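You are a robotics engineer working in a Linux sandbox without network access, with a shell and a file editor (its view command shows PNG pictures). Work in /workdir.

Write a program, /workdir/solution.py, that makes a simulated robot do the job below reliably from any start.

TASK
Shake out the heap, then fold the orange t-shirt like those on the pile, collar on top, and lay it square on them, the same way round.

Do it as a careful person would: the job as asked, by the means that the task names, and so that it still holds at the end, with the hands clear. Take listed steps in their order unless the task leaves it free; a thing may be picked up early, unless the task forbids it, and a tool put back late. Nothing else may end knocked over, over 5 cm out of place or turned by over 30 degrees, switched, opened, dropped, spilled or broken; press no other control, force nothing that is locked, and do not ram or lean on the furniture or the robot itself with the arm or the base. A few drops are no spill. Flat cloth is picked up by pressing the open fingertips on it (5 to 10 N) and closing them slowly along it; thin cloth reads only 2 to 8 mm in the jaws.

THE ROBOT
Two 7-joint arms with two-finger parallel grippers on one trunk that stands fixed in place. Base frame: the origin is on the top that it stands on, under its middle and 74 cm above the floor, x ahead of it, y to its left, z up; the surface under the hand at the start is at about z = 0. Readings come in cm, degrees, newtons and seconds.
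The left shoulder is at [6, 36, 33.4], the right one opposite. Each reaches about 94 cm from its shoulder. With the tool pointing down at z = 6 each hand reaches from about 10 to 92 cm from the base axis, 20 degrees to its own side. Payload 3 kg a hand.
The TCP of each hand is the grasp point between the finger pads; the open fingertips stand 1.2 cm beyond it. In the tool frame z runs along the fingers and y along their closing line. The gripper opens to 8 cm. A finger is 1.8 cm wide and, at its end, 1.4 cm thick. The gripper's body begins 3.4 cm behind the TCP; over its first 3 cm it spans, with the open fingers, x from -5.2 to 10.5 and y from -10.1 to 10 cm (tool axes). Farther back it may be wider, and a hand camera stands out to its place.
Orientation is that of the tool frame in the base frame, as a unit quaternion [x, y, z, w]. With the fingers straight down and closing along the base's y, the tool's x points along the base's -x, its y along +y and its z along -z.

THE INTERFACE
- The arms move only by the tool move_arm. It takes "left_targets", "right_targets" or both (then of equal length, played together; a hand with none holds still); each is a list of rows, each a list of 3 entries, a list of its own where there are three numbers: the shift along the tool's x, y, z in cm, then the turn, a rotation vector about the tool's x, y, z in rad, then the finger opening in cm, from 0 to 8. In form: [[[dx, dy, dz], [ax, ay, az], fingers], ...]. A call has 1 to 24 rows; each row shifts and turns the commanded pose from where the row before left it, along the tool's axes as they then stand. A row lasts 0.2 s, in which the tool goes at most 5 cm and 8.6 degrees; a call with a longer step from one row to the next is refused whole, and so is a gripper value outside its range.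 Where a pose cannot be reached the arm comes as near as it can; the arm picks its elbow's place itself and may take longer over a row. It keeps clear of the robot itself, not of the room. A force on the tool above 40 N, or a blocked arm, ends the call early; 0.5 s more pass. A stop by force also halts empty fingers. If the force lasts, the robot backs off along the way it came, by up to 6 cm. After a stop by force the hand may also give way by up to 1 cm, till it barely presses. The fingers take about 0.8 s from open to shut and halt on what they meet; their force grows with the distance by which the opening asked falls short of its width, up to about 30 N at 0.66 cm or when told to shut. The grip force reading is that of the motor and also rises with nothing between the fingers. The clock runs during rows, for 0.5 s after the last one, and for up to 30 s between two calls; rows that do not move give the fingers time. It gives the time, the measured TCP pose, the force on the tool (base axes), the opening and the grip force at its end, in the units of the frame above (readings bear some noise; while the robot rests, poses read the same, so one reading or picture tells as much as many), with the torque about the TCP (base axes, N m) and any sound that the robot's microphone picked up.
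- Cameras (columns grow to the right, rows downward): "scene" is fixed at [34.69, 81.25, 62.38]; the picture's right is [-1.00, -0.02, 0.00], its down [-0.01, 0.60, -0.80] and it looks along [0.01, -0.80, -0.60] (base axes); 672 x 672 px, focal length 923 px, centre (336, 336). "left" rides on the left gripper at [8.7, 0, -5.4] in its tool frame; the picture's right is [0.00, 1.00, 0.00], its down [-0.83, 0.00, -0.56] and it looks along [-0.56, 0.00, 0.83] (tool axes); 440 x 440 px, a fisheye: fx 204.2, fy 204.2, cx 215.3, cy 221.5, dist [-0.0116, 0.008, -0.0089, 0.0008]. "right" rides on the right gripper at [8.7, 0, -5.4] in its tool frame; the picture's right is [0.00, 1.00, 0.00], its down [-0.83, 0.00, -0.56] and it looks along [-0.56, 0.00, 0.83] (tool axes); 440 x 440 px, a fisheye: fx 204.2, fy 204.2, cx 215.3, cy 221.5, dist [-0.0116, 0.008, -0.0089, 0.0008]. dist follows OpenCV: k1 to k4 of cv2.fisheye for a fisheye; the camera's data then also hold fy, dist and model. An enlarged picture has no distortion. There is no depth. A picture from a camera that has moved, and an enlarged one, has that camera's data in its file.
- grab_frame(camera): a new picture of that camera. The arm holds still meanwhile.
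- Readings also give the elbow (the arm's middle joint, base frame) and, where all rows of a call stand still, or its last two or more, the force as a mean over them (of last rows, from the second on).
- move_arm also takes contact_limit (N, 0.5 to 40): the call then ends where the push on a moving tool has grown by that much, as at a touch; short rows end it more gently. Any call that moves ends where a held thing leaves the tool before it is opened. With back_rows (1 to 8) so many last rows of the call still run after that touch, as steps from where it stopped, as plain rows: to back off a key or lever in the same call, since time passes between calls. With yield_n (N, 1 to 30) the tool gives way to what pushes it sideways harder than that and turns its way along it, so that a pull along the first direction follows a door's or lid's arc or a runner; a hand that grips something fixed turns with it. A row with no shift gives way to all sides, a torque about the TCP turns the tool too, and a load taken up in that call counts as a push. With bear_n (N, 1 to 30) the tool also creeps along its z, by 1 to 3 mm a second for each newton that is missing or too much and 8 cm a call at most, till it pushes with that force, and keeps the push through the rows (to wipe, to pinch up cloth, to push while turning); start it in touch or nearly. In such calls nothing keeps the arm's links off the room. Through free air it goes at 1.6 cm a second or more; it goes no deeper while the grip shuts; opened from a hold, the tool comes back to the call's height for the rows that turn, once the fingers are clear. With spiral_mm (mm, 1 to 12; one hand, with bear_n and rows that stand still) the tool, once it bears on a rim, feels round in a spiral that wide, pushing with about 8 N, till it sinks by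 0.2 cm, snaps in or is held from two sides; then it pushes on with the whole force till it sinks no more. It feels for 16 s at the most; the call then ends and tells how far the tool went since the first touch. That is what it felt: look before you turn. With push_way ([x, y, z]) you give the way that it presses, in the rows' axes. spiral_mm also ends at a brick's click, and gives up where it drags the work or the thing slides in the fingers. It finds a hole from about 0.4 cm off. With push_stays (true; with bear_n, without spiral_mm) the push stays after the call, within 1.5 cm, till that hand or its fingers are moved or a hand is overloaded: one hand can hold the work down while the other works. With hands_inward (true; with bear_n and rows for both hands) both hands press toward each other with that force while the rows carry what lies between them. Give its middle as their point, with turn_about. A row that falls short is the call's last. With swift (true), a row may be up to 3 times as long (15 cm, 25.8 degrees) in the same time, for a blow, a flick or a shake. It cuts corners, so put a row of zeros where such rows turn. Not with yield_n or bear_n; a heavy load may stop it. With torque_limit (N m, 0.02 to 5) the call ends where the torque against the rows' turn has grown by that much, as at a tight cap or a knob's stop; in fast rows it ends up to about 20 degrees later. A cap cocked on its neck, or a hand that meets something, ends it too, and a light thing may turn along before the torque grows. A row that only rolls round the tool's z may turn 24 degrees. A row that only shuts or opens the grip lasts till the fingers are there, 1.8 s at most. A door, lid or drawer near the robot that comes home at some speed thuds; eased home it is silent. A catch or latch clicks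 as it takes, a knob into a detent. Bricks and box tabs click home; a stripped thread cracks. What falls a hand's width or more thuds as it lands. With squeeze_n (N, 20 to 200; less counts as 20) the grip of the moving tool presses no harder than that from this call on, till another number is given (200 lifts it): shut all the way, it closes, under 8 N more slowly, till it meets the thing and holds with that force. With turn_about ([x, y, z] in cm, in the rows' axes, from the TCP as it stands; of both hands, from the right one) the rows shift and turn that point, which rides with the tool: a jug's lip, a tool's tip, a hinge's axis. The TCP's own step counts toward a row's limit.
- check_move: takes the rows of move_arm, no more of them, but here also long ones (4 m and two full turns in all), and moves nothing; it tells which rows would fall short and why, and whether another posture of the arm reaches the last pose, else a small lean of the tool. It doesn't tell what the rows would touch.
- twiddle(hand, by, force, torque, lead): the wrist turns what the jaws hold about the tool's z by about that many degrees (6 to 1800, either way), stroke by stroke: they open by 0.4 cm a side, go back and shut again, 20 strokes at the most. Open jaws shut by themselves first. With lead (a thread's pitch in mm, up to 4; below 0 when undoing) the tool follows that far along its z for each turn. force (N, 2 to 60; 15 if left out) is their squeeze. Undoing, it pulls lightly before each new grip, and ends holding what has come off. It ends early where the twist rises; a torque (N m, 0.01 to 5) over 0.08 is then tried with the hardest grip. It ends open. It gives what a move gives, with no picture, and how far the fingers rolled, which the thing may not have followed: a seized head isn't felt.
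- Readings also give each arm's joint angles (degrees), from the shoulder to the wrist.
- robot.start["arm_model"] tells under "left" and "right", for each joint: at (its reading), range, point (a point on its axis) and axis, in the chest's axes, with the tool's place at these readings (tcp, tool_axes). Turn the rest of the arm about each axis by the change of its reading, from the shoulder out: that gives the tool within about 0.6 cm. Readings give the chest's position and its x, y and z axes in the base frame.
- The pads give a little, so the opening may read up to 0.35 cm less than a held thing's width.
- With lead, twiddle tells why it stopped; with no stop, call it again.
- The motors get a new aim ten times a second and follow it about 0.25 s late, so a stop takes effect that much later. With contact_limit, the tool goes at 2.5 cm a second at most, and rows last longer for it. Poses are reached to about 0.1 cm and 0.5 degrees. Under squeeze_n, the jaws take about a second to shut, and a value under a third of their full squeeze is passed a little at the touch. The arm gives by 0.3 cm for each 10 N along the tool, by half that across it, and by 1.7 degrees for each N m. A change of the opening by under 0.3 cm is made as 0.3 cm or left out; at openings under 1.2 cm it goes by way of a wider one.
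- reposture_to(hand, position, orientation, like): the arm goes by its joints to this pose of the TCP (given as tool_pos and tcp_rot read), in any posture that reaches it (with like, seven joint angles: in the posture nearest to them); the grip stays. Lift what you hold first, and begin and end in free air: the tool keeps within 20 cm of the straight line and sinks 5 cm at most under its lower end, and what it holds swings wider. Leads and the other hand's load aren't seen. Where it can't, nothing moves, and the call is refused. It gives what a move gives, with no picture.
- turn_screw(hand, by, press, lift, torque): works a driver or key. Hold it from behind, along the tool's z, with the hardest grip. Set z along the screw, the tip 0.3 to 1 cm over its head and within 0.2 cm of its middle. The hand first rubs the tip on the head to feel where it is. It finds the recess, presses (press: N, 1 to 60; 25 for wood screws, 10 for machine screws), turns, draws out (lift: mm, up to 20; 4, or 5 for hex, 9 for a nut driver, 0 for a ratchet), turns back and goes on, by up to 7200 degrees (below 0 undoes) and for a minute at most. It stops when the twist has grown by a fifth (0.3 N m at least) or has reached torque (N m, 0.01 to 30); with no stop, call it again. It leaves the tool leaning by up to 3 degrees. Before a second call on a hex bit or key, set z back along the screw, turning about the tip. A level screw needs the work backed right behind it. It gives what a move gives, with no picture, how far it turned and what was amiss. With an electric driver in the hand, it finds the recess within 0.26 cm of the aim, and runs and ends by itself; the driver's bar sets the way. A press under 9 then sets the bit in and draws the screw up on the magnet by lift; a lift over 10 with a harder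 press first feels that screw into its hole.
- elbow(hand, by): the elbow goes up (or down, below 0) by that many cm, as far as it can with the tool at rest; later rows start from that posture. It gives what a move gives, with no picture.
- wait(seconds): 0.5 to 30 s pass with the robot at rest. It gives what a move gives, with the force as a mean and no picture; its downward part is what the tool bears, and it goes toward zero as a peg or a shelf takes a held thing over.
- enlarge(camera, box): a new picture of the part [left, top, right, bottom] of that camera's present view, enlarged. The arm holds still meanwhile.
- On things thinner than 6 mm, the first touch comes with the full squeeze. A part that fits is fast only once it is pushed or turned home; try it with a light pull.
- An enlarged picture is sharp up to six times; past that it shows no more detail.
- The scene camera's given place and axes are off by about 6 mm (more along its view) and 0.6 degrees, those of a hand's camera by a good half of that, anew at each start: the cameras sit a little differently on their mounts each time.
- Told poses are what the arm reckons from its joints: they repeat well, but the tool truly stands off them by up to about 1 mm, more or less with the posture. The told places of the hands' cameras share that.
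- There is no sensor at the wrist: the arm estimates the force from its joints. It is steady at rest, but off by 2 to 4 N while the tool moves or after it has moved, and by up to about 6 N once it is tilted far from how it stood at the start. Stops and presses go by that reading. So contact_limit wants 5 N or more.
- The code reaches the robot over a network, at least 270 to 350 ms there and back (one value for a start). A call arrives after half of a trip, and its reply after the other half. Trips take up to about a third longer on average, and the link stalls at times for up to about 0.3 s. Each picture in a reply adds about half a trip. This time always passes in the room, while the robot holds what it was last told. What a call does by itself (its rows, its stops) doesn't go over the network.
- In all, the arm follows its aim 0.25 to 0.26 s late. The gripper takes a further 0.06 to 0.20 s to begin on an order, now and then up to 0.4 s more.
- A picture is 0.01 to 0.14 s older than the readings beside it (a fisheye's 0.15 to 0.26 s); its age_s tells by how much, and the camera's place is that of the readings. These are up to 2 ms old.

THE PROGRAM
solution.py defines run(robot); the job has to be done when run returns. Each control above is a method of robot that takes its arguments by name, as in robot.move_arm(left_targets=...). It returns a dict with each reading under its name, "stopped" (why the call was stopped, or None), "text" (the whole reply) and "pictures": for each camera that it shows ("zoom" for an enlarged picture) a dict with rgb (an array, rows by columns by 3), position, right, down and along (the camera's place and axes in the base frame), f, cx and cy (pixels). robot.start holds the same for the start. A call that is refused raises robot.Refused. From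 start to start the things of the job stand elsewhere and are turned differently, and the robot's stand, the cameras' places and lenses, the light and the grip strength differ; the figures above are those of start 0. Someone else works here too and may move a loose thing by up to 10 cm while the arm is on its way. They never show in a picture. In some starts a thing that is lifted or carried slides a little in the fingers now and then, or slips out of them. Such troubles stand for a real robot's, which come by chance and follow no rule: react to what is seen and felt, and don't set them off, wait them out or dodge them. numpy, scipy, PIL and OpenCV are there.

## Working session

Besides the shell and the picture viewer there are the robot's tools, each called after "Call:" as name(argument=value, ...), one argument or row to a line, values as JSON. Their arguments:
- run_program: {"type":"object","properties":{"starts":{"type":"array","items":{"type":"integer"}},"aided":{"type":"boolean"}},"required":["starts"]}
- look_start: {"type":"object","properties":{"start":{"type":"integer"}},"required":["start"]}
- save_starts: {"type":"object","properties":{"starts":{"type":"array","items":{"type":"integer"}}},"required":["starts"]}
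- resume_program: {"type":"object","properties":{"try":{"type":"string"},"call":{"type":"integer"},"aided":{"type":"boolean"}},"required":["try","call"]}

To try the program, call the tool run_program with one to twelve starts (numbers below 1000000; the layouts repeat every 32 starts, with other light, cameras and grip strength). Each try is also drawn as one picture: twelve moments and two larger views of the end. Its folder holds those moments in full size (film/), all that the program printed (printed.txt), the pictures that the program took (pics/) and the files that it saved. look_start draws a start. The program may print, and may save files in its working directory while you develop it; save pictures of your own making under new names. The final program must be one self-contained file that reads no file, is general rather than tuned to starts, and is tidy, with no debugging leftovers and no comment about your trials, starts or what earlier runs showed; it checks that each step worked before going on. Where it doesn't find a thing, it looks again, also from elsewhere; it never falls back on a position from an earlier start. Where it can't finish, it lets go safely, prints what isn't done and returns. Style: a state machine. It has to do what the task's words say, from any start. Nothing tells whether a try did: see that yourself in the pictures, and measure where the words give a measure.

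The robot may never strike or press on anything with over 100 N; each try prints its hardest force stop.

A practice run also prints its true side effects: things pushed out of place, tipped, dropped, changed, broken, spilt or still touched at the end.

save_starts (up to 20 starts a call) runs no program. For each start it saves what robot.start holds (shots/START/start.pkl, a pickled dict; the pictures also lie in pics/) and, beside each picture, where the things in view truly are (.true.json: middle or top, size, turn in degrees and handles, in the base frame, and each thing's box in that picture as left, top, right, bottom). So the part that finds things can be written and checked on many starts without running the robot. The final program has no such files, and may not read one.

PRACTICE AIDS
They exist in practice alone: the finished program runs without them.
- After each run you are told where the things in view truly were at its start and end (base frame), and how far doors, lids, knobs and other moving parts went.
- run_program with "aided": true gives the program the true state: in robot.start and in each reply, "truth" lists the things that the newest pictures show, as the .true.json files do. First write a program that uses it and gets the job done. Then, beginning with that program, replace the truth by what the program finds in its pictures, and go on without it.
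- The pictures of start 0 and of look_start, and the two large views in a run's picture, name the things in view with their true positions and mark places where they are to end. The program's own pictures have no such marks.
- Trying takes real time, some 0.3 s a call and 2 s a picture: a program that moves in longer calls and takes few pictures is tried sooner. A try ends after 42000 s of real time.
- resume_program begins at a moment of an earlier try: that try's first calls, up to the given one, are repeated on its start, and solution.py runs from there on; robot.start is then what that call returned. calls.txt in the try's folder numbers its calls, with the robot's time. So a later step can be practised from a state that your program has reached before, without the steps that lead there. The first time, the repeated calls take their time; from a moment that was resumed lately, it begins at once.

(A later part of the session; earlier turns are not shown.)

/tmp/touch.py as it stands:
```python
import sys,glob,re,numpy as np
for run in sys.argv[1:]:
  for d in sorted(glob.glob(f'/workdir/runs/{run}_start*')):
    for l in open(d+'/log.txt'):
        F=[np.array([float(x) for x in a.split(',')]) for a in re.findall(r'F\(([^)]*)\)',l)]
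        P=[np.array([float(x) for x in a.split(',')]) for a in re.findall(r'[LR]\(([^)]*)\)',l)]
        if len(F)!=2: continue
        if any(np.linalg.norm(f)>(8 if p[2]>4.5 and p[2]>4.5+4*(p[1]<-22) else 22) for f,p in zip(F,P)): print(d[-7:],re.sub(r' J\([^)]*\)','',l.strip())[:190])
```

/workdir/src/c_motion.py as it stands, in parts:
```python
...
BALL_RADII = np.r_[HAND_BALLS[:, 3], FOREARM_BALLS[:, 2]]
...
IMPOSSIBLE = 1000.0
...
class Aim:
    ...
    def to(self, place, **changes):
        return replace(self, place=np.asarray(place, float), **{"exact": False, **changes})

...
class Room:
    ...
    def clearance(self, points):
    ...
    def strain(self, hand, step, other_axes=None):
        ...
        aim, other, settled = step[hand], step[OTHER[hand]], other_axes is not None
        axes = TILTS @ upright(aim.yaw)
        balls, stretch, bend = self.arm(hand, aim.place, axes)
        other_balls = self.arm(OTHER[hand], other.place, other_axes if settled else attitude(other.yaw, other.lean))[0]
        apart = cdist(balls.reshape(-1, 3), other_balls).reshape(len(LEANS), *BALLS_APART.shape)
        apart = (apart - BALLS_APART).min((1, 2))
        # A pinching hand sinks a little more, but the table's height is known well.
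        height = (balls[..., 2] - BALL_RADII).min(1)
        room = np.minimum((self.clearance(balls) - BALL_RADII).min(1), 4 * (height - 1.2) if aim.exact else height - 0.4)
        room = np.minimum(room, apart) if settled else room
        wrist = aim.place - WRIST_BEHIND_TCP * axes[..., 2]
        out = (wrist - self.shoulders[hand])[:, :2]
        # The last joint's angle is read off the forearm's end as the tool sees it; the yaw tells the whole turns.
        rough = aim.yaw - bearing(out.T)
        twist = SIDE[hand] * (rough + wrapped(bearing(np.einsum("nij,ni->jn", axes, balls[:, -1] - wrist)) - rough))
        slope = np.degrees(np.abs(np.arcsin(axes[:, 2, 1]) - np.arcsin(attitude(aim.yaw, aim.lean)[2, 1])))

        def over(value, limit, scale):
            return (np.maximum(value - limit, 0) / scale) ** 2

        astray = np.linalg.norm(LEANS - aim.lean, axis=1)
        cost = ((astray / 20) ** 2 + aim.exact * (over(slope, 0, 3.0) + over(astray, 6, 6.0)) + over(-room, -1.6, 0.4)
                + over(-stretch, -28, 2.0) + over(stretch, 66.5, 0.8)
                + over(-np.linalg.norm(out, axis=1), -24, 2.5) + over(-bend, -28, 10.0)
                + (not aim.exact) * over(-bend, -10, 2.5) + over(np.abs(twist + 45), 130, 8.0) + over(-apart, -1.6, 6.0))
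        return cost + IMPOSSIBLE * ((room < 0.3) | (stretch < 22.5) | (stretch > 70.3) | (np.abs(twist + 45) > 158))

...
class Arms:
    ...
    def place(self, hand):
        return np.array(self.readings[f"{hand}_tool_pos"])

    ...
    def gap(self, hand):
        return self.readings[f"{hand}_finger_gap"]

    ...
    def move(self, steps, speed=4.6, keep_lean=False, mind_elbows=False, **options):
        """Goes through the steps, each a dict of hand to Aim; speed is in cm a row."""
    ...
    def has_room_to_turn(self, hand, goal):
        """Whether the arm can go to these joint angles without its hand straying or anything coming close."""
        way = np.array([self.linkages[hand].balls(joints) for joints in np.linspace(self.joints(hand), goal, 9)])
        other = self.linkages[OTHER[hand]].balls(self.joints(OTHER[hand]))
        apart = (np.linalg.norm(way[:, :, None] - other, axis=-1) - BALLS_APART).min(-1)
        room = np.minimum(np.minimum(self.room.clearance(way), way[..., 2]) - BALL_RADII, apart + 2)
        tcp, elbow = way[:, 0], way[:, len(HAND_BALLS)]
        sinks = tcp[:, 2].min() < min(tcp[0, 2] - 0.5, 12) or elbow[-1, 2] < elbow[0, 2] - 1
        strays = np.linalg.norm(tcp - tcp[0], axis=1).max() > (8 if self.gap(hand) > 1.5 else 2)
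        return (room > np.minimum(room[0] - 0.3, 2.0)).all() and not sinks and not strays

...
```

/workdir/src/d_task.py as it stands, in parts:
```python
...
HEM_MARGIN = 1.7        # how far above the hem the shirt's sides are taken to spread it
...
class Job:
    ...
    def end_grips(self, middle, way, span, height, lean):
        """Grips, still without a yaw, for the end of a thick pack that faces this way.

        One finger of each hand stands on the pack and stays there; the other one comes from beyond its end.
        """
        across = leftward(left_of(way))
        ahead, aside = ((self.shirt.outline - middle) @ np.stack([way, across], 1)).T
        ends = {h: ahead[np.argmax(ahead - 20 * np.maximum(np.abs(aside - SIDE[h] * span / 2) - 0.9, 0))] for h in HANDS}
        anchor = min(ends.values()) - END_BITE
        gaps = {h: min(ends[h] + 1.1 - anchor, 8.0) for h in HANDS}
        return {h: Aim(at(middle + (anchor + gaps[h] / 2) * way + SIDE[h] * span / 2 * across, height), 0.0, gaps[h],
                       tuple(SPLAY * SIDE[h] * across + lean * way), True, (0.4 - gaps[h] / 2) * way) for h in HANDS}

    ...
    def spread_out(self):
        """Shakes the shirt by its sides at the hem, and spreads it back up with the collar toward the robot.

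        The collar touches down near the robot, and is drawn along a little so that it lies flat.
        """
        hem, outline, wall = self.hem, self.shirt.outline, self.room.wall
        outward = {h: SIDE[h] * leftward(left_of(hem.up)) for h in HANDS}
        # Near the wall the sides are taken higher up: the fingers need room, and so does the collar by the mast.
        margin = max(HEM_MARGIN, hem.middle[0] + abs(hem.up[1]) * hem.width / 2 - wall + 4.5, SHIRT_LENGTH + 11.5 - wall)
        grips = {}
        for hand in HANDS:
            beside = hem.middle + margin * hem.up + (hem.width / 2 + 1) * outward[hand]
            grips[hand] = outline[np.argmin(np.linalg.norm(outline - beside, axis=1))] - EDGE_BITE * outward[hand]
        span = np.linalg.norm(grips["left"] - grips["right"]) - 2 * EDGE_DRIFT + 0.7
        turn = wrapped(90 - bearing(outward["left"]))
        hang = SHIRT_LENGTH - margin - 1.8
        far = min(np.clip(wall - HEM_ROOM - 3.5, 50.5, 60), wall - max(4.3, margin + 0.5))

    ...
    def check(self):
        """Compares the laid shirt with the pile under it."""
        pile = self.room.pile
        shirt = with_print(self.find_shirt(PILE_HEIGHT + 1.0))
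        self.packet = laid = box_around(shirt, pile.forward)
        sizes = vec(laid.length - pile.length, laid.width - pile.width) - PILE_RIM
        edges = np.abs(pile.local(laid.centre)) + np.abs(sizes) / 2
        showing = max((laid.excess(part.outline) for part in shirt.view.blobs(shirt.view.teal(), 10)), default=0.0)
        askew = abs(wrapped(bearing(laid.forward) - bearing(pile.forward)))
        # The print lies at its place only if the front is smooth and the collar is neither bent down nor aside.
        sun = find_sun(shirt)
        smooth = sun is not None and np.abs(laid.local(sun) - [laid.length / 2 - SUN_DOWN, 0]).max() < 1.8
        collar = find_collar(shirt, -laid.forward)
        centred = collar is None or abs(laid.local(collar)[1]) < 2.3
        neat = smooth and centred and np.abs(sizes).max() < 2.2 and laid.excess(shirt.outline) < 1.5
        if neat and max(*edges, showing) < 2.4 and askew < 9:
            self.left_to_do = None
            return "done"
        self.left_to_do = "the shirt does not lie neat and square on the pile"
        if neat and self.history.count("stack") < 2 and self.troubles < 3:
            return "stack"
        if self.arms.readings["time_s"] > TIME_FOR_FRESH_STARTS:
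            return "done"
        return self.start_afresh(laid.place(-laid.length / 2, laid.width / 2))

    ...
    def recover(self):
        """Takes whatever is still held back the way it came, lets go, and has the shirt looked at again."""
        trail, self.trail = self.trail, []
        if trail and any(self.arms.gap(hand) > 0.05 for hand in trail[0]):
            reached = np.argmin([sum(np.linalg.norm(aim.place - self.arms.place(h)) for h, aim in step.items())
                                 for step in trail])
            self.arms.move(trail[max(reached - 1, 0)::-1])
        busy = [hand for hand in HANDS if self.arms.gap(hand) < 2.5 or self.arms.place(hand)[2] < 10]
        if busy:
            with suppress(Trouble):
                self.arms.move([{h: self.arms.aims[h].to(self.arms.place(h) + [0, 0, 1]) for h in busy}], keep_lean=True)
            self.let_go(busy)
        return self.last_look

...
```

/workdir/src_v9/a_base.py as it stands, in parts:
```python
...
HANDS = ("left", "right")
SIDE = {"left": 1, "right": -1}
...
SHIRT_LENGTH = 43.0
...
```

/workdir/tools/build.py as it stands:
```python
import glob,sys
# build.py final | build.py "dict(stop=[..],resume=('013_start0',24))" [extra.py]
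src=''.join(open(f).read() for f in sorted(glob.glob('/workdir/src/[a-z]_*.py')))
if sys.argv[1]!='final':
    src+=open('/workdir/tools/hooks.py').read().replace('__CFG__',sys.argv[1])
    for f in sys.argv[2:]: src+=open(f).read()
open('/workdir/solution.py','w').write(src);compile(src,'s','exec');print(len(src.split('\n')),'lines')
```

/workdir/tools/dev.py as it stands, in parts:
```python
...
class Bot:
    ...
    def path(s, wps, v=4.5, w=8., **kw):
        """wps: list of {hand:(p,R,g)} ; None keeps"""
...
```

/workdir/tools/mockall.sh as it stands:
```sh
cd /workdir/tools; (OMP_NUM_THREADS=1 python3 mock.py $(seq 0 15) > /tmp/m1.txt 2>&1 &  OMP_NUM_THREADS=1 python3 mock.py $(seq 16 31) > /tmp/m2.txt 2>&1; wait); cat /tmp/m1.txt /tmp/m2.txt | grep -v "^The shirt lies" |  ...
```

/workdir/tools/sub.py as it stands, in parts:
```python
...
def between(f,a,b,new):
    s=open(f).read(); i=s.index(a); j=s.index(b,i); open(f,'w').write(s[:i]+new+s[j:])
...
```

```bash
cd /workdir; cat > /tmp/e3.py <<'E'
import sys; sys.path.insert(0,'/workdir/tools'); from sub import *
sub(C,'''        room = np.minimum((self.clearance(balls) - BALL_RADII).min(1), 4 * (height - 1.2) if aim.exact else height - 0.4)
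''','''        height = 4 * (height - 1.2) if aim.exact else height - 0.4
        room = np.minimum((self.clearance(balls) - BALL_RADII).min(1), height)
''')
between(C,'''        cost = ((astray / 20) ** 2''','''        return cost + IMPOSSIBLE''','''        cost = ((astray / 20) ** 2 + (over(slope, 0, 3.0) + over(astray, 6, 6.0) if aim.exact else over(-bend, -10, 2.5))
                + over(-room, -1.6, 0.4) + over(-apart, -1.6, 6.0)
                + over(-stretch, -28, 2.0) + over(stretch, 66.5, 0.8) + over(-np.linalg.norm(out, axis=1), -24, 2.5)
                + over(-bend, -28, 10.0) + over(np.abs(twist + 45), 130, 8.0))
''')
sub(C,'''        cost = ((astray / 20) ** 2 + (over(slope, 0, 3.0) + over(astray, 6, 6.0) if aim.exact else over(-bend, -10, 2.5))
                + over(-room''','''        cost = over(slope, 0, 3.0) + over(astray, 6, 6.0) if aim.exact else over(-bend, -10, 2.5)
        cost += ((astray / 20) ** 2 + over(-room''')
sub(C,'''                + over(-stretch, -28, 2.0)''','''                 + over(-stretch, -28, 2.0)''')
sub(C,'''                + over(-bend, -28, 10.0)''','''                 + over(-bend, -28, 10.0)''')
sub(C,'(8 if self.gap(hand) > 1.5 else 2)','(8 if self.gap(hand) > 1.5 else 1.5)')
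sub(D,'''        ends = {h: ahead[np.argmax(ahead - 20 * np.maximum(np.abs(aside - SIDE[h] * span / 2) - 0.9, 0))] for h in HANDS}
''','''        off_line = {h: np.maximum(np.abs(aside - SIDE[h] * span / 2) - 0.9, 0) for h in HANDS}
        ends = {h: ahead[np.argmax(ahead - 20 * off_line[h])] for h in HANDS}
''')
sub(D,'''        margin = max(HEM_MARGIN, hem.middle[0] + abs(hem.up[1]) * hem.width / 2 - wall + 4.5, SHIRT_LENGTH + 11.5 - wall)
''','''        farthest = hem.middle[0] + abs(hem.up[1]) * hem.width / 2
        margin = max(HEM_MARGIN, farthest + 4.5 - wall, SHIRT_LENGTH + 11.5 - wall)
''')
sub(D,'''                self.arms.move([{h: self.arms.aims[h].to(self.arms.place(h) + [0, 0, 1]) for h in busy}], keep_lean=True)
''','''                eased = {h: self.arms.aims[h].to(self.arms.place(h) + [0, 0, 1]) for h in busy}
                self.arms.move([eased], keep_lean=True)
''')
sub(D,'''        if neat and max(*edges, showing) < 2.4 and askew < 9:
''','''        lays = self.history.count("stack")
        if neat and max(*edges, showing) < (2.0 if lays < 2 else 2.4) and askew < 8:
''')
sub(D,'''if neat and self.history.count("stack") < 2 and self.troubles < 3:''','''if neat and lays < 3 and self.troubles < 3:''')
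E
python3 /tmp/e3.py; awk 'length>120{print FILENAME": "FNR": "length}' src/*.py; sed -n 180,207p src/c_motion.py; time bash tools/mockall.sh 260
```

```text
        other_balls = self.arm(OTHER[hand], other.place, other_axes if settled else attitude(other.yaw, other.lean))[0]
        apart = cdist(balls.reshape(-1, 3), other_balls).reshape(len(LEANS), *BALLS_APART.shape)
        apart = (apart - BALLS_APART).min((1, 2))
        # A pinching hand sinks a little more, but the table's height is known well.
        height = (balls[..., 2] - BALL_RADII).min(1)
        height = 4 * (height - 1.2) if aim.exact else height - 0.4
        room = np.minimum((self.clearance(balls) - BALL_RADII).min(1), height)
        room = np.minimum(room, apart) if settled else room
        wrist = aim.place - WRIST_BEHIND_TCP * axes[..., 2]
        out = (wrist - self.shoulders[hand])[:, :2]
        # The last joint's angle is read off the forearm's end as the tool sees it; the yaw tells the whole turns.
        rough = aim.yaw - bearing(out.T)
        twist = SIDE[hand] * (rough + wrapped(bearing(np.einsum("nij,ni->jn", axes, balls[:, -1] - wrist)) - rough))
        slope = np.degrees(np.abs(np.arcsin(axes[:, 2, 1]) - np.arcsin(attitude(aim.yaw, aim.lean)[2, 1])))

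        def over(value, limit, scale):
            return (np.maximum(value - limit, 0) / scale) ** 2

        astray = np.linalg.norm(LEANS - aim.lean, axis=1)
        cost = over(slope, 0, 3.0) + over(astray, 6, 6.0) if aim.exact else over(-bend, -10, 2.5)
        cost += ((astray / 20) ** 2 + over(-room, -1.6, 0.4) + over(-apart, -1.6, 6.0)
                 + over(-stretch, -28, 2.0) + over(stretch, 66.5, 0.8) + over(-np.linalg.norm(out, axis=1), -24, 2.5)
                 + over(-bend, -28, 10.0) + over(np.abs(twist + 45), 130, 8.0))
        return cost + IMPOSSIBLE * ((room < 0.3) | (stretch < 22.5) | (stretch > 70.3) | (np.abs(twist + 45) > 158))

    def effort(self, steps):
        """How hard these steps would be, the hands leaning as suits them best."""
        totals = []
0 wall 65 ['stack', 'check'] 16 N 30 T 7.0 top 13,2 L 43  rl lr g40.9 END rows 592 calls 88 cpu 13 | _hem.pin.l(0,30) _hem.pin.r(0,-25) tack.pin.l(10,25) tack.pin.r(10,-35)
1 wall 65 ['stack', 'check'] 16 N 30 T 7.0 top 13,0 L 43  rl lr g40.9 END rows 591 calls 88 cpu 12 | _hem.pin.l(0,30) _hem.pin.r(0,-25) tack.pin.l(10,25) tack.pin.r(10,-35)
2 wall 65 ['stack', 'check'] 16 N 30 T 7.0 top 13,0 L 43  rl lr g40.9 END rows 595 calls 88 cpu 13 | hang.pin.l(10,-20) _hem.pin.l(0,30) _hem.pin.r(0,-25) tack.pin.l(10,25) tack.pin.r(10,-35)
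3 wall 75 ['stack', 'check'] 16 N 30 T 13.5 top 20,2 L 43  rl lr g41.1 END rows 601 calls 90 cpu 14 | _hem.pin.l(0,30) _hem.pin.r(5,-25) tack.pin.l(10,25) tack.pin.r(10,-30)
4 wall 70 ['stack', 'check'] 16 N 30 T 11.0 top 18,1 L 43  rl lr g40.9 END rows 591 calls 88 cpu 12 | _hem.pin.l(0,30) _hem.pin.r(0,-25) tack.pin.l(10,25) tack.pin.r(10,-30)
5 wall 65 ['stack', 'check'] 16 N 30 T 7.0 top 13,0 L 43  rl lr g40.8 END rows 595 calls 88 cpu 13 | _hem.pin.l(0,30) _hem.pin.r(0,-25) tack.pin.l(10,25) tack.pin.r(10,-35)
6 wall 75 ['stack', 'check'] 16 N 30 T 13.5 top 20,0 L 43  rl lr g41.1 END rows 603 calls 88 cpu 13 | _hem.pin.l(0,30) _hem.pin.r(5,-25) tack.pin.l(10,25) tack.pin.r(10,-30)
7 wall 65 ['stack', 'check'] 16 N 30 T 7.0 top 13,4 L 43  rl lr g41.1 END rows 607 calls 88 cpu 13 | _hem.pin.l(0,25) _hem.pin.r(0,-30) tack.pin.l(10,25) tack.pin.r(10,-35)
8 wall 70 ['stack', 'check'] 16 N 30 T 11.0 top 18,4 L 43  rl lr g40.8 END rows 587 calls 88 cpu 13 | _hem.pin.l(0,30) _hem.pin.r(0,-25) tack.pin.l(10,25) tack.pin.r(10,-30)
9 wall 55 ['stack', 'check'] 18 N 22 T 7.0 top 11,0 L 34  rl lr draw10@34 g31.8 END rows 652 calls 98 cpu 18 | w_in.pin.r(10,-25) _hem.pin.l(0,35) tack.pin.l(10,20) tack.pin.r(10,-35)
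10 wall 60 ['stack', 'check'] 18 N 25 T 7.0 top 11,2 L 39  rl lr draw5@35 g36.3 END rows 643 calls 98 cpu 15 | w_in.pin.r(15,-25) _hem.pin.l(0,25) _hem.pin.r(0,-35) tack.pin.l(10,20) tack.pin.r(10,-35)
11 wall 50 ['stack', 'check'] 18 N 22 T 7.0 top 7,0 L 32  rl lr draw11@32 g30.4 END rows 763 calls 104 cpu 18 | hang.pin.l(10,-20) w_in.pin.r(10,-25) _hem.pin.r(5,-35) tack.pin.r(15,-35)
12 wall 75 ['stack', 'check'] 16 N 30 T 13.5 top 20,0 L 43  rl lr g40.9 END rows 604 calls 88 cpu 13 | _hem.pin.l(0,25) _hem.pin.r(0,-30) tack.pin.l(10,25) tack.pin.r(10,-30)
13 wall 65 ['stack', 'check'] 16 N 30 T 7.0 top 13,2 L 43  rl lr g40.8 END rows 585 calls 88 cpu 13 | _hem.pin.l(0,30) _hem.pin.r(0,-25) tack.pin.l(10,25) tack.pin.r(10,-35)
14 wall 75 ['stack', 'check'] 16 N 30 T 13.5 top 20,12 L 43  rl rl g40.8 END rows 647 calls 90 cpu 12 | _hem.pin.l(0,25) _hem.pin.r(0,-25) tack.pin.l(10,25) tack.pin.r(10,-20)
15 wall 75 ['stack', 'check'] 16 N 30 T 13.5 top 20,0 L 43  rl lr g41.1 END rows 598 calls 88 cpu 13 | _hem.pin.l(0,30) _hem.pin.r(5,-25) tack.pin.l(10,25) tack.pin.r(10,-30)
16 wall 70 ['stack', 'check'] 16 N 30 T 11.0 top 18,13 L 43  rl rl g40.9 END rows 654 calls 91 cpu 13 | _hem.pin.l(0,30) tack.pin.l(10,25) tack.pin.r(10,-20)
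17 wall 65 ['stack', 'check'] 16 N 30 T 7.0 top 13,0 L 43  rl lr g40.9 END rows 602 calls 90 cpu 12 | _hem.pin.l(0,30) _hem.pin.r(0,-25) tack.pin.l(10,25) tack.pin.r(10,-35)
18 wall 55 ['stack', 'check'] 18 N 22 T 7.0 top 11,7 L 34  rl lr draw10@34 g31.8 END rows 701 calls 100 cpu 18 | w_in.pin.l(10,20) _hem.pin.l(0,35) tack.pin.l(10,25) tack.pin.r(15,-35)
19 wall 65 ['stack', 'check'] 16 N 30 T 7.0 top 13,0 L 43  rl lr g40.8 END rows 593 calls 89 cpu 13 | _hem.pin.l(0,30) _hem.pin.r(0,-25) tack.pin.l(10,25) tack.pin.r(10,-35)
20 wall 65 ['stack', 'check'] 16 N 30 T 7.0 top 13,0 L 43  rl lr g40.8 END rows 595 calls 88 cpu 13 | _hem.pin.l(0,30) _hem.pin.r(0,-25) tack.pin.l(10,25) tack.pin.r(10,-35)
21 wall 65 ['stack', 'check'] 16 N 30 T 7.0 top 13,4 L 43  rl lr g40.8 END rows 591 calls 88 cpu 13 | _hem.pin.l(0,30) _hem.pin.r(0,-25) tack.pin.l(10,25) tack.pin.r(10,-35)
22 wall 75 ['stack', 'check'] 16 N 30 T 13.5 top 20,0 L 43  rl lr g40.9 END rows 601 calls 89 cpu 14 | _hem.pin.l(0,25) _hem.pin.r(0,-30) tack.pin.l(10,25) tack.pin.r(10,-30)
23 wall 75 ['stack', 'check'] 16 N 30 T 13.5 top 20,0 L 43  rl lr g40.8 END rows 602 calls 88 cpu 14 | _hem.pin.l(0,25) _hem.pin.r(0,-30) tack.pin.l(10,25) tack.pin.r(10,-30)
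24 wall 75 ['stack', 'check'] 16 N 30 T 13.5 top 20,3 L 43  rl lr g40.8 END rows 608 calls 89 cpu 13 | _hem.pin.l(0,30) _hem.pin.r(0,-25) tack.pin.l(10,25) tack.pin.r(10,-30)
25 wall 65 ['stack', 'check'] 16 N 30 T 7.0 top 13,1 L 43  rl lr g40.8 END rows 594 calls 88 cpu 14 | _hem.pin.l(0,30) _hem.pin.r(0,-25) tack.pin.l(10,25) tack.pin.r(10,-35)
26 wall 65 ['stack', 'check'] 16 N 30 T 7.0 top 13,0 L 43  rl lr g40.8 END rows 601 calls 88 cpu 13 | _hem.pin.l(0,30) _hem.pin.r(0,-25) tack.pin.l(10,25) tack.pin.r(10,-35)
27 wall 75 ['stack', 'check'] 16 N 30 T 13.5 top 20,0 L 43  rl lr g41.0 END rows 596 calls 88 cpu 14 | _hem.pin.l(0,30) _hem.pin.r(5,-25) tack.pin.l(10,25) tack.pin.r(10,-30)
28 wall 75 ['stack', 'check'] 16 N 30 T 13.5 top 20,3 L 43  rl lr g40.8 END rows 604 calls 88 cpu 13 | _hem.pin.l(0,25) _hem.pin.r(0,-30) tack.pin.l(10,25) tack.pin.r(10,-30)
29 wall 50 ['stack', 'check'] 18 N 22 T 7.0 top 7,0 L 32  rl lr draw11@32 g30.4 END rows 762 calls 103 cpu 18 | w_in.pin.r(10,-25) _hem.pin.l(5,35) tack.pin.r(15,-35)
30 wall 55 ['stack', 'check'] 18 N 22 T 8.5 top 11,15 L 34  rl rl draw10@34 g31.9 END rows 755 calls 102 cpu 18 | _hem.pin.l(0,25) _hem.pin.r(5,-30) tack.pin.l(15,25) tack.pin.r(10,-20)
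31 wall 75 ['stack', 'check'] 16 N 30 T 13.5 top 20,4 L 43  rl lr g40.9 END rows 600 calls 88 cpu 13 | _hem.pin.l(0,30) _hem.pin.r(0,-25) tack.pin.l(10,25) tack.pin.r(10,-30)
real	3m50.516s
user	7m23.909s
sys	0m4.284s
```

```bash
cd /workdir; cp -r src src_v10; python3 tools/build.py "dict(stop=[],limit={'hang':3,'recover':6,'shake_open':5,'stack':3,'fold_side':8},real=6200)"
```

```text
1570 lines
```

Call:
run_program(
  starts=[524,525,526,527,528,529,530,533,534,541,542,555],
  aided=true,
)

```text
start 524: the program ran to its end; ended at 277 s after 114 calls; force stops 0; side effects: none; picture: runs/031_start524/film.png
truly, at the start (base frame, cm): orange t-shirt middle [48.2, 23.1, 3.2], its own corners (two of the hem, then the upper outer ends) [[39.7, 25.1, 0.2], [47.2, 23.9, 0.1], [48.4, 12.1, 0.1], [45.9, 32.2, 0.1]], the middle of its top edge [55.2, 16.9, 0.2], 21% lying open
truly, at the end (base frame, cm): orange t-shirt middle [46.0, -47.5, 5.9], its own corners (two of the hem, then the upper outer ends) [[53.2, -43.9, 4.7], [54.0, -49.8, 5.0], [49.2, -52.6, 6.1], [49.2, -41.7, 6.2]], the middle of its top edge [56.2, -45.7, 4.5], 24% lying open; folded teal t-shirt middle [47.0, -46.6, 3.1], turned -83.0 degrees; folded white t-shirt middle [47.0, -45.8, 1.0], turned -85.0 degrees; flowerpot middle [53.0, -64.5, 4.5], turned -180.0 degrees; yellow peg middle [40.5, -60.5, 0.8], turned -10.0 degrees; pink peg middle [41.0, -67.5, 0.8], turned 10.0 degrees
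The shirt lies folded on the pile.
survey@0 inspect@6 hang@9 inspect@19 shake_open@24 inspect@34 spread_out@40 inspect_sides@57 fold_side@60 inspect_sides@68 fold_side@72 inspect_sides@79 fold_hem@82 inspect_packet@89 stack@99 check@110 t 276.0 real 4680

start 525: the program ran to its end; ended at 290 s after 123 calls; force stops 1, the hardest at 51 N; side effects: none; picture: runs/031_start525/film.png
truly, at the start (base frame, cm): orange t-shirt middle [36.2, 32.4, 3.2], its own corners (two of the hem, then the upper outer ends) [[29.0, 27.4, 0.2], [35.0, 32.1, 0.1], [44.4, 25.1, 0.1], [27.9, 36.7, 0.1]], the middle of its top edge [45.4, 33.3, 0.2], 21% lying open
truly, at the end (base frame, cm): orange t-shirt middle [35.4, -35.8, 5.6], its own corners (two of the hem, then the upper outer ends) [[44.8, -32.6, 4.9], [45.0, -37.1, 5.3], [37.1, -36.2, 4.7], [37.5, -31.0, 5.6]], the middle of its top edge [45.9, -34.3, 4.3], 26% lying open; folded teal t-shirt middle [38.0, -35.0, 3.1], turned -82.0 degrees; folded white t-shirt middle [38.0, -34.1, 1.0], turned -84.0 degrees; flowerpot middle [43.0, -64.5, 4.5], turned 180.0 degrees
shake_open: stopped in row 1 (left hand): the force on the tool passed its limit at 51 N (the readings are from after the stop); the commanded pose is now the measured one
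The shirt lies folded on the pile.
survey@0 inspect@6 hang@9 inspect@19 shake_open@23 recover@29 inspect@33 shake_open@37 inspect@47 spread_out@50 inspect_sides@61 fold_side@65 inspect_sides@74 fold_side@79 inspect_sides@86 fold_hem@92 inspect_packet@100 stack@109 check@118 t 289.1 real 4830

start 526: the program ran to its end; ended at 261 s after 115 calls; force stops 0; side effects: none; picture: runs/031_start526/film.png
truly, at the start (base frame, cm): orange t-shirt middle [52.2, 40.0, 3.2], its own corners (two of the hem, then the upper outer ends) [[43.6, 38.2, 0.2], [51.0, 40.2, 0.1], [57.0, 30.1, 0.1], [46.3, 47.2, 0.1]], the middle of its top edge [61.1, 37.3, 0.2], 21% lying open
truly, at the end (base frame, cm): orange t-shirt middle [39.6, -29.1, 5.7], its own corners (two of the hem, then the upper outer ends) [[49.3, -32.7, 4.6], [44.9, -36.9, 5.1], [37.6, -36.6, 5.4], [42.4, -27.8, 5.9]], the middle of its top edge [48.8, -34.7, 4.5], 24% lying open; folded teal t-shirt middle [41.0, -29.4, 3.1], turned -122.0 degrees; folded white t-shirt middle [40.9, -28.6, 1.0], turned -124.0 degrees; flowerpot middle [53.0, -54.5, 4.5], turned 180.0 degrees; yellow peg middle [40.5, -50.5, 0.8], turned -10.0 degrees
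The shirt lies folded on the pile.
survey@0 inspect@7 hang@11 inspect@22 shake_open@27 inspect@37 spread_out@43 inspect_sides@54 fold_side@58 inspect_sides@66 fold_side@70 inspect_sides@80 fold_hem@84 inspect_packet@91 stack@100 check@111 t 259.4 real 4466

start 527: the program ran to its end; ended at 310 s after 138 calls; force stops 0; side effects: none; picture: runs/031_start527/film.png
truly, at the start (base frame, cm): orange t-shirt middle [52.2, 29.9, 3.2], its own corners (two of the hem, then the upper outer ends) [[44.0, 27.0, 0.2], [51.0, 30.0, 0.1], [58.2, 20.7, 0.1], [45.4, 36.3, 0.1]], the middle of its top edge [61.4, 28.4, 0.2], 21% lying open
truly, at the end (base frame, cm): orange t-shirt middle [38.6, -41.5, 5.7], its own corners (two of the hem, then the upper outer ends) [[43.0, -32.5, 4.3], [47.4, -42.3, 4.7], [44.3, -44.3, 6.9], [39.3, -33.0, 6.1]], the middle of its top edge [49.4, -36.2, 4.1], 27% lying open; folded teal t-shirt middle [38.7, -40.7, 3.1], turned -62.0 degrees; folded white t-shirt middle [38.3, -40.8, 1.0], turned -64.0 degrees; yellow peg middle [40.5, -60.5, 0.8], turned -10.0 degrees; flowerpot middle [53.0, -64.5, 4.5], turned 180.0 degrees
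The shirt lies folded on the pile.
survey@0 inspect@5 hang@8 inspect@19 shake_open@24 inspect@34 spread_out@40 inspect_sides@55 fold_side@61 inspect_sides@72 fold_side@79 inspect_sides@90 fold_hem@93 inspect_packet@101 stack@110 check@124 t 308.6 real 5105

start 528: the program ran to its end; ended at 281 s after 115 calls; force stops 0; side effects: none; picture: runs/031_start528/film.png
truly, at the start (base frame, cm): orange t-shirt middle [40.4, 46.8, 3.2], its own corners (two of the hem, then the upper outer ends) [[31.6, 46.8, 0.2], [39.2, 47.3, 0.1], [43.0, 36.2, 0.1], [36.0, 55.1, 0.1]], the middle of its top edge [48.5, 42.4, 0.2], 21% lying open
truly, at the end (base frame, cm): orange t-shirt middle [47.9, -27.1, 5.7], its own corners (two of the hem, then the upper outer ends) [[60.6, -26.4, 4.6], [56.2, -31.2, 5.0], [46.1, -32.2, 5.4], [50.1, -23.5, 6.0]], the middle of its top edge [57.3, -31.2, 4.3], 25% lying open; folded teal t-shirt middle [49.1, -26.2, 3.1], turned -106.0 degrees; folded white t-shirt middle [48.9, -25.8, 1.0], turned -108.0 degrees; flowerpot middle [48.0, -49.5, 4.5], turned 180.0 degrees
The shirt lies folded on the pile.
survey@0 inspect@6 hang@10 inspect@21 shake_open@26 inspect@36 spread_out@40 inspect_sides@51 fold_side@55 inspect_sides@63 fold_side@66 inspect_sides@74 fold_hem@78 inspect_packet@87 stack@98 check@110 t 280.1 real 5132

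start 529: the program ran to its end; ended at 296 s after 122 calls; force stops 0; side effects: none; picture: runs/031_start529/film.png
truly, at the start (base frame, cm): orange t-shirt middle [37.1, 32.5, 3.2], its own corners (two of the hem, then the upper outer ends) [[29.8, 27.8, 0.2], [35.9, 32.3, 0.1], [45.1, 24.9, 0.1], [29.0, 37.1, 0.1]], the middle of its top edge [46.4, 33.1, 0.2], 21% lying open
truly, at the end (base frame, cm): orange t-shirt middle [36.0, -42.8, 5.8], its own corners (two of the hem, then the upper outer ends) [[44.6, -45.6, 5.3], [41.2, -50.0, 4.6], [37.4, -48.8, 5.7], [40.7, -40.3, 5.7]], the middle of its top edge [46.5, -47.1, 4.3], 26% lying open; folded teal t-shirt middle [36.6, -43.4, 3.1], turned -119.0 degrees; folded white t-shirt middle [36.4, -42.6, 1.0], turned -122.0 degrees; flowerpot middle [43.0, -64.5, 4.5], turned 180.0 degrees; yellow peg middle [30.5, -60.5, 0.8], turned -10.0 degrees
The shirt lies folded on the pile.
survey@0 inspect@6 hang@9 inspect@19 shake_open@23 inspect@32 shake_open@35 inspect@44 spread_out@47 inspect_sides@59 fold_side@63 inspect_sides@71 fold_side@75 inspect_sides@82 fold_hem@85 inspect_packet@93 stack@102 check@116 t 294.4 real 5231

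start 530: the program ran to its end; ended at 332 s after 130 calls; force stops 0; side effects: none; picture: runs/031_start530/film.png
truly, at the start (base frame, cm): orange t-shirt middle [35.4, 44.5, 3.2], its own corners (two of the hem, then the upper outer ends) [[26.7, 45.1, 0.2], [34.4, 45.1, 0.1], [37.4, 33.7, 0.1], [31.6, 53.1, 0.1]], the middle of its top edge [43.3, 39.5, 0.2], 21% lying open; folded teal t-shirt middle [32.9, -31.0, 3.1], turned -81.0 degrees; folded white t-shirt middle [32.9, -30.1, 1.0], turned -84.0 degrees
truly, at the end (base frame, cm): orange t-shirt middle [31.8, -31.5, 5.7], its own corners (two of the hem, then the upper outer ends) [[39.1, -25.8, 4.6], [39.9, -34.6, 4.8], [39.7, -36.7, 5.3], [33.9, -28.7, 6.4]], the middle of its top edge [42.6, -27.3, 4.3], 27% lying open; folded teal t-shirt middle [32.9, -31.0, 3.1], turned -81.0 degrees; folded white t-shirt middle [32.9, -30.1, 1.0], turned -84.0 degrees; flowerpot middle [33.0, -54.5, 4.5], turned -180.0 degrees; yellow peg middle [20.5, -50.5, 0.8], turned -10.0 degrees
The shirt lies folded on the pile.
survey@0 inspect@6 hang@10 inspect@21 shake_open@26 inspect@36 spread_out@40 inspect_sides@50 fold_side@54 inspect_sides@62 fold_side@67 inspect_sides@74 draw_in@84 inspect_sides@91 fold_hem@95 inspect_packet@104 stack@112 check@124 t 330.2 real 5664

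start 533: the program ran to its end; ended at 273 s after 120 calls; force stops 0; side effects: none; picture: runs/031_start533/film.png
truly, at the start (base frame, cm): orange t-shirt middle [35.5, 41.3, 3.2], its own corners (two of the hem, then the upper outer ends) [[27.2, 38.6, 0.2], [34.2, 41.4, 0.1], [41.3, 32.0, 0.1], [28.7, 47.8, 0.1]], the middle of its top edge [44.6, 39.6, 0.2], 21% lying open
truly, at the end (base frame, cm): orange t-shirt middle [32.0, -33.6, 5.8], its own corners (two of the hem, then the upper outer ends) [[39.4, -26.2, 5.9], [40.6, -35.0, 4.7], [36.9, -35.7, 6.1], [32.5, -25.8, 6.0]], the middle of its top edge [42.2, -29.5, 4.3], 24% lying open; folded teal t-shirt middle [32.8, -34.4, 3.1], turned -75.0 degrees; folded white t-shirt middle [32.7, -33.5, 1.0], turned -78.0 degrees; flowerpot middle [43.0, -59.5, 4.5], turned 180.0 degrees; yellow peg middle [30.5, -55.5, 0.8], turned -10.0 degrees
The shirt lies folded on the pile.
survey@0 inspect@7 hang@11 inspect@22 shake_open@27 inspect@37 spread_out@41 inspect_sides@52 fold_side@56 inspect_sides@65 fold_side@69 inspect_sides@77 fold_hem@80 inspect_packet@88 stack@97 check@114 t 271.9 real 5003

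start 534: the program ran to its end; ended at 290 s after 118 calls; force stops 1, the hardest at 50 N; side effects: none; picture: runs/031_start534/film.png
truly, at the start (base frame, cm): orange t-shirt middle [47.1, 34.4, 3.2], its own corners (two of the hem, then the upper outer ends) [[39.9, 29.4, 0.2], [45.9, 34.1, 0.1], [55.3, 27.1, 0.1], [38.8, 38.7, 0.1]], the middle of its top edge [56.3, 35.3, 0.2], 21% lying open
truly, at the end (base frame, cm): orange t-shirt middle [55.1, -40.0, 5.7], its own corners (two of the hem, then the upper outer ends) [[63.9, -34.8, 4.8], [63.1, -41.9, 5.3], [57.1, -46.9, 5.2], [57.9, -42.4, 7.2]], the middle of its top edge [66.2, -37.3, 4.2], 26% lying open; folded teal t-shirt middle [55.2, -39.3, 3.1], turned -83.0 degrees; folded white t-shirt middle [55.2, -38.6, 1.0], turned -85.0 degrees; flowerpot middle [53.0, -64.5, 4.5], turned 180.0 degrees
shake_open: stopped in row 3 (right hand): the force on the tool passed its limit at 50 N (the readings are from after the stop); the commanded pose is now the measured one
The shirt lies folded on the pile.
survey@0 inspect@6 hang@9 inspect@19 shake_open@24 recover@29 inspect@32 shake_open@36 inspect@46 spread_out@49 inspect_sides@60 fold_side@63 inspect_sides@71 fold_side@76 inspect_sides@84 fold_hem@87 inspect_packet@96 stack@103 check@114 t 289.1 real 5262

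start 541: the program ran to its end; ended at 405 s after 155 calls; force stops 0; side effects: none; picture: runs/031_start541/film.png
truly, at the start (base frame, cm): orange t-shirt middle [28.1, 33.0, 3.2], its own corners (two of the hem, then the upper outer ends) [[19.4, 32.9, 0.2], [27.0, 33.5, 0.1], [30.9, 22.4, 0.1], [23.7, 41.3, 0.1]], the middle of its top edge [36.4, 28.7, 0.2], 21% lying open
truly, at the end (base frame, cm): orange t-shirt middle [29.6, 4.8, 2.1], its own corners (two of the hem, then the upper outer ends) [[26.5, 20.9, 0.2], [34.0, 4.7, 0.1], [30.1, -19.9, 0.1], [30.8, 20.7, 0.1]], the middle of its top edge [33.7, 4.2, 1.4], 32% lying open; folded teal t-shirt middle [33.2, -42.5, 3.1], turned -99.0 degrees; folded white t-shirt middle [33.0, -42.7, 1.0], turned -102.0 degrees
survey@0 inspect@7 hang@10 inspect@20 shake_open@25 inspect@36 shake_open@40 inspect@53 shake_open@57 inspect@73 hang@76 inspect@88 shake_open@94 inspect@105 shake_open@109 inspect@120 spread_out@124 inspect_sides@135 hang@140 inspect@155 t 405.3 real 6517

start 542: the program ran to its end; ended at 294 s after 117 calls; force stops 1, the hardest at 49 N; side effects: none; picture: runs/031_start542/film.png
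truly, at the start (base frame, cm): orange t-shirt middle [35.7, 43.6, 3.2], its own corners (two of the hem, then the upper outer ends) [[27.0, 42.3, 0.2], [34.5, 43.9, 0.1], [39.8, 33.4, 0.1], [30.2, 51.2, 0.1]], the middle of its top edge [44.4, 40.3, 0.2], 20% lying open; folded teal t-shirt middle [30.2, -25.6, 3.1], turned -113.0 degrees; folded white t-shirt middle [30.0, -24.7, 1.0], turned -115.0 degrees
truly, at the end (base frame, cm): orange t-shirt middle [36.2, 15.1, 1.5], its own corners (two of the hem, then the upper outer ends) [[36.9, 20.5, 1.0], [33.9, 32.5, 0.2], [40.9, 35.8, 0.8], [33.9, -4.6, 0.1]], the middle of its top edge [42.1, 16.3, 3.1], 39% lying open; folded teal t-shirt middle [30.2, -25.6, 3.1], turned -113.0 degrees; folded white t-shirt middle [30.0, -24.7, 1.0], turned -115.0 degrees
shake_open: the hands have no room to take the shirt there
survey@0 inspect@6 hang@10 inspect@20 shake_open@25 inspect@35 shake_open@39 recover@39 inspect@39 shake_open@42 inspect@53 shake_open@58 inspect@69 shake_open@73 inspect@86 hang@91 inspect@111 shake_open@117 t 292.8 real 5413

start 555: the program ran to its end; ended at 481 s after 198 calls; force stops 0; side effects: none; picture: runs/031_start555/film.png
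truly, at the start (base frame, cm): orange t-shirt middle [30.1, 30.4, 3.2], its own corners (two of the hem, then the upper outer ends) [[21.6, 32.3, 0.2], [29.1, 31.1, 0.1], [30.3, 19.4, 0.1], [27.7, 39.4, 0.1]], the middle of its top edge [37.1, 24.3, 0.2], 21% lying open
truly, at the end (base frame, cm): orange t-shirt middle [26.2, -43.1, 5.5], its own corners (two of the hem, then the upper outer ends) [[36.0, -41.6, 4.6], [30.4, -49.1, 4.9], [28.5, -48.1, 5.4], [31.7, -40.0, 5.1]], the middle of its top edge [36.6, -50.7, 4.3], 27% lying open; folded teal t-shirt middle [28.6, -42.2, 3.1], turned -117.0 degrees; folded white t-shirt middle [28.5, -41.3, 1.0], turned -120.0 degrees; flowerpot middle [28.0, -64.5, 4.5], turned 180.0 degrees
fold_side: the left hand has no room for its next move
survey@0 inspect@7 hang@10 inspect@20 shake_open@25 inspect@35 spread_out@39 inspect_sides@50 spread_out@53 inspect_sides@64 spread_out@69 inspect_sides@80 fold_side@84 recover@100 inspect_sides@100 fold_side@107 inspect_sides@116 fold_side@122 inspect_sides@130 fold_side@134 inspect_sides@143 draw_in@147 inspect_sides@155 fold_hem@158 inspect_packet@168 stack@175 check@187 stack@198 t 479.8 real 6214
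```

```bash
cd /workdir; python3 tools/final.py 031 s=11 per=4; python3 tools/t_check.py 031 | cut -c1-200; python3 /tmp/pk3.py 031 | cut -c1-200; python3 /tmp/touch.py 031
```

```text
(1056, 1320, 3)
tart524 114 LW 21.0 16.8 sizes [-0.8 -1.1] off [ 0.2 -0.6] edges [0.6 1.1] teal 0.0 excess 0.6 turn 0.7 sun [ 1.2 -0. ] collar False top 8.3
tart525 123 LW 21.5 18.1 sizes [-0.7 -0. ] off [-1.4 -0.4] edges [1.8 0.4] teal 1.2 excess 0.6 turn -5.4 sun [0.7 0.9] collar 0.8 top 8.2
tart526 115 LW 21.0 16.9 sizes [-1.  -1.1] off [0. 0.] edges [0.5 0.6] teal 0.0 excess 1.0 turn -4.3 sun [0.8 0.3] collar 0.0 top 8.5
tart527 138 LW 22.9 18.5 sizes [0.5 0.1] off [ 0.9 -0.6] edges [1.1 0.7] teal 0.0 excess 1.1 turn -1.3 sun [ 0.8 -0.4] collar False top 8.2
tart528 115 LW 20.6 17.5 sizes [-1.2 -0.4] off [ 0.5 -1. ] edges [1.1 1.2] teal 0.0 excess 0.3 turn -2.5 sun [ 0.5 -0.7] collar False top 8.4
tart529 122 LW 22.1 16.7 sizes [-0.3 -1.6] off [0.4 0.7] edges [0.5 1.4] teal 0.0 excess 0.5 turn -2.5 sun [0.9 1.1] collar 1.3 top 8.3
tart530 130 LW 22.1 17.7 sizes [ 0.4 -0.1] off [0.7 0.2] edges [0.9 0.3] teal 0.0 excess 0.8 turn 2.6 sun [0.1 0.9] collar 1.5 top 8.1
tart533 120 LW 21.0 16.9 sizes [-0.9 -1. ] off [0.9 1.3] edges [1.4 1.8] teal 0.0 excess 0.7 turn 2.0 sun [1.3 0.2] collar 0.6 top 8.5
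tart534 118 LW 21.9 17.7 sizes [-0.4 -0.5] off [ 1.  -0.1] edges [1.2 0.4] teal 0.0 excess 0.8 turn 1.8 sun [1. 0.] collar 0.3 top 8.3
tart555 198 LW 23.7 17.3 sizes [ 1.6 -0.8] off [ 0.  -1.9] edges [0.8 2.3] teal 2.6 excess 0.7 turn -3.9 sun [ 0.3 -1. ] collar False top 8.0
524 inspe L 21.5 nf_est 22.2 nf 20.1 bite 4.6 gap 0.81 | far 14.9 z 28.4 rel -6.0 z 7.4 | back -10.3 (-4.3) front 10.7 neck 9.5 rel-neck 15.5  far-neck 5.4 L2 21.0  pred 0.0
525 inspe L 22.9 nf_est 21.0 nf 18.3 bite 4.7 gap 0.87 | far 14.2 z 27.4 rel -5.4 z 7.4 | back -12.2 (-6.7) front 9.3 neck 8.2 rel-neck 13.6  far-neck 6.0 L2 21.5  pred 0.0
526 inspe L 22.3 nf_est 21.2 nf 19.2 bite 4.5 gap 0.79 | far 14.3 z 27.6 rel -5.5 z 7.5 | back -10.5 (-5.0) front 10.5 neck 9.6 rel-neck 15.1  far-neck 4.7 L2 21.0  pred 0.0
527 inspe L 22.6 nf_est 23.0 nf 22.0 bite 4.7 gap 0.78 | far 15.4 z 29.4 rel -6.5 z 7.5 | back -10.6 (-4.1) front 12.3 neck 11.5 rel-neck 18.0  far-neck 3.9 L2 22.9  pred 0.0
528 inspe L 22.1 nf_est 20.8 nf 18.9 bite 4.4 gap 0.74 | far 14.2 z 27.1 rel -5.3 z 7.5 | back -9.8 (-4.5) front 10.8 neck 9.0 rel-neck 14.4  far-neck 5.2 L2 20.6  pred 0.0
529 inspe L 21.1 nf_est 21.4 nf 19.9 bite 4.2 gap 0.73 | far 13.4 z 27.7 rel -5.7 z 7.4 | back -10.7 (-5.0) front 11.4 neck 10.9 rel-neck 16.6  far-neck 2.5 L2 22.1  pred 0.0
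530 inspe L 22.2 nf_est 22.0 nf 21.3 bite 4.9 gap 0.69 | far 14.6 z 28.3 rel -6.0 z 7.5 | back -10.4 (-4.4) front 11.7 neck 10.9 rel-neck 16.8  far-neck 3.8 L2 22.1  pred 0.0
533 inspe L 21.7 nf_est 21.2 nf 19.5 bite 4.3 gap 0.77 | far 14.4 z 27.5 rel -5.5 z 7.5 | back -9.6 (-4.0) front 11.4 neck 10.4 rel-neck 15.9  far-neck 4.0 L2 21.0  pred 0.0
534 inspe L 21.8 nf_est 22.1 nf 20.7 bite 4.4 gap 0.75 | far 13.6 z 28.5 rel -5.9 z 7.3 | back -10.0 (-4.1) front 11.9 neck 11.3 rel-neck 17.2  far-neck 2.4 L2 21.9  pred 0.0
555 inspe L 23.0 nf_est 23.1 nf 22.2 bite 4.3 gap 0.72 | far 15.5 z 29.4 rel -6.4 z 7.5 | back -11.9 (-5.4) front 11.9 neck 11.3 rel-neck 17.8  far-neck 4.2 L2 23.7  pred 0.0
```

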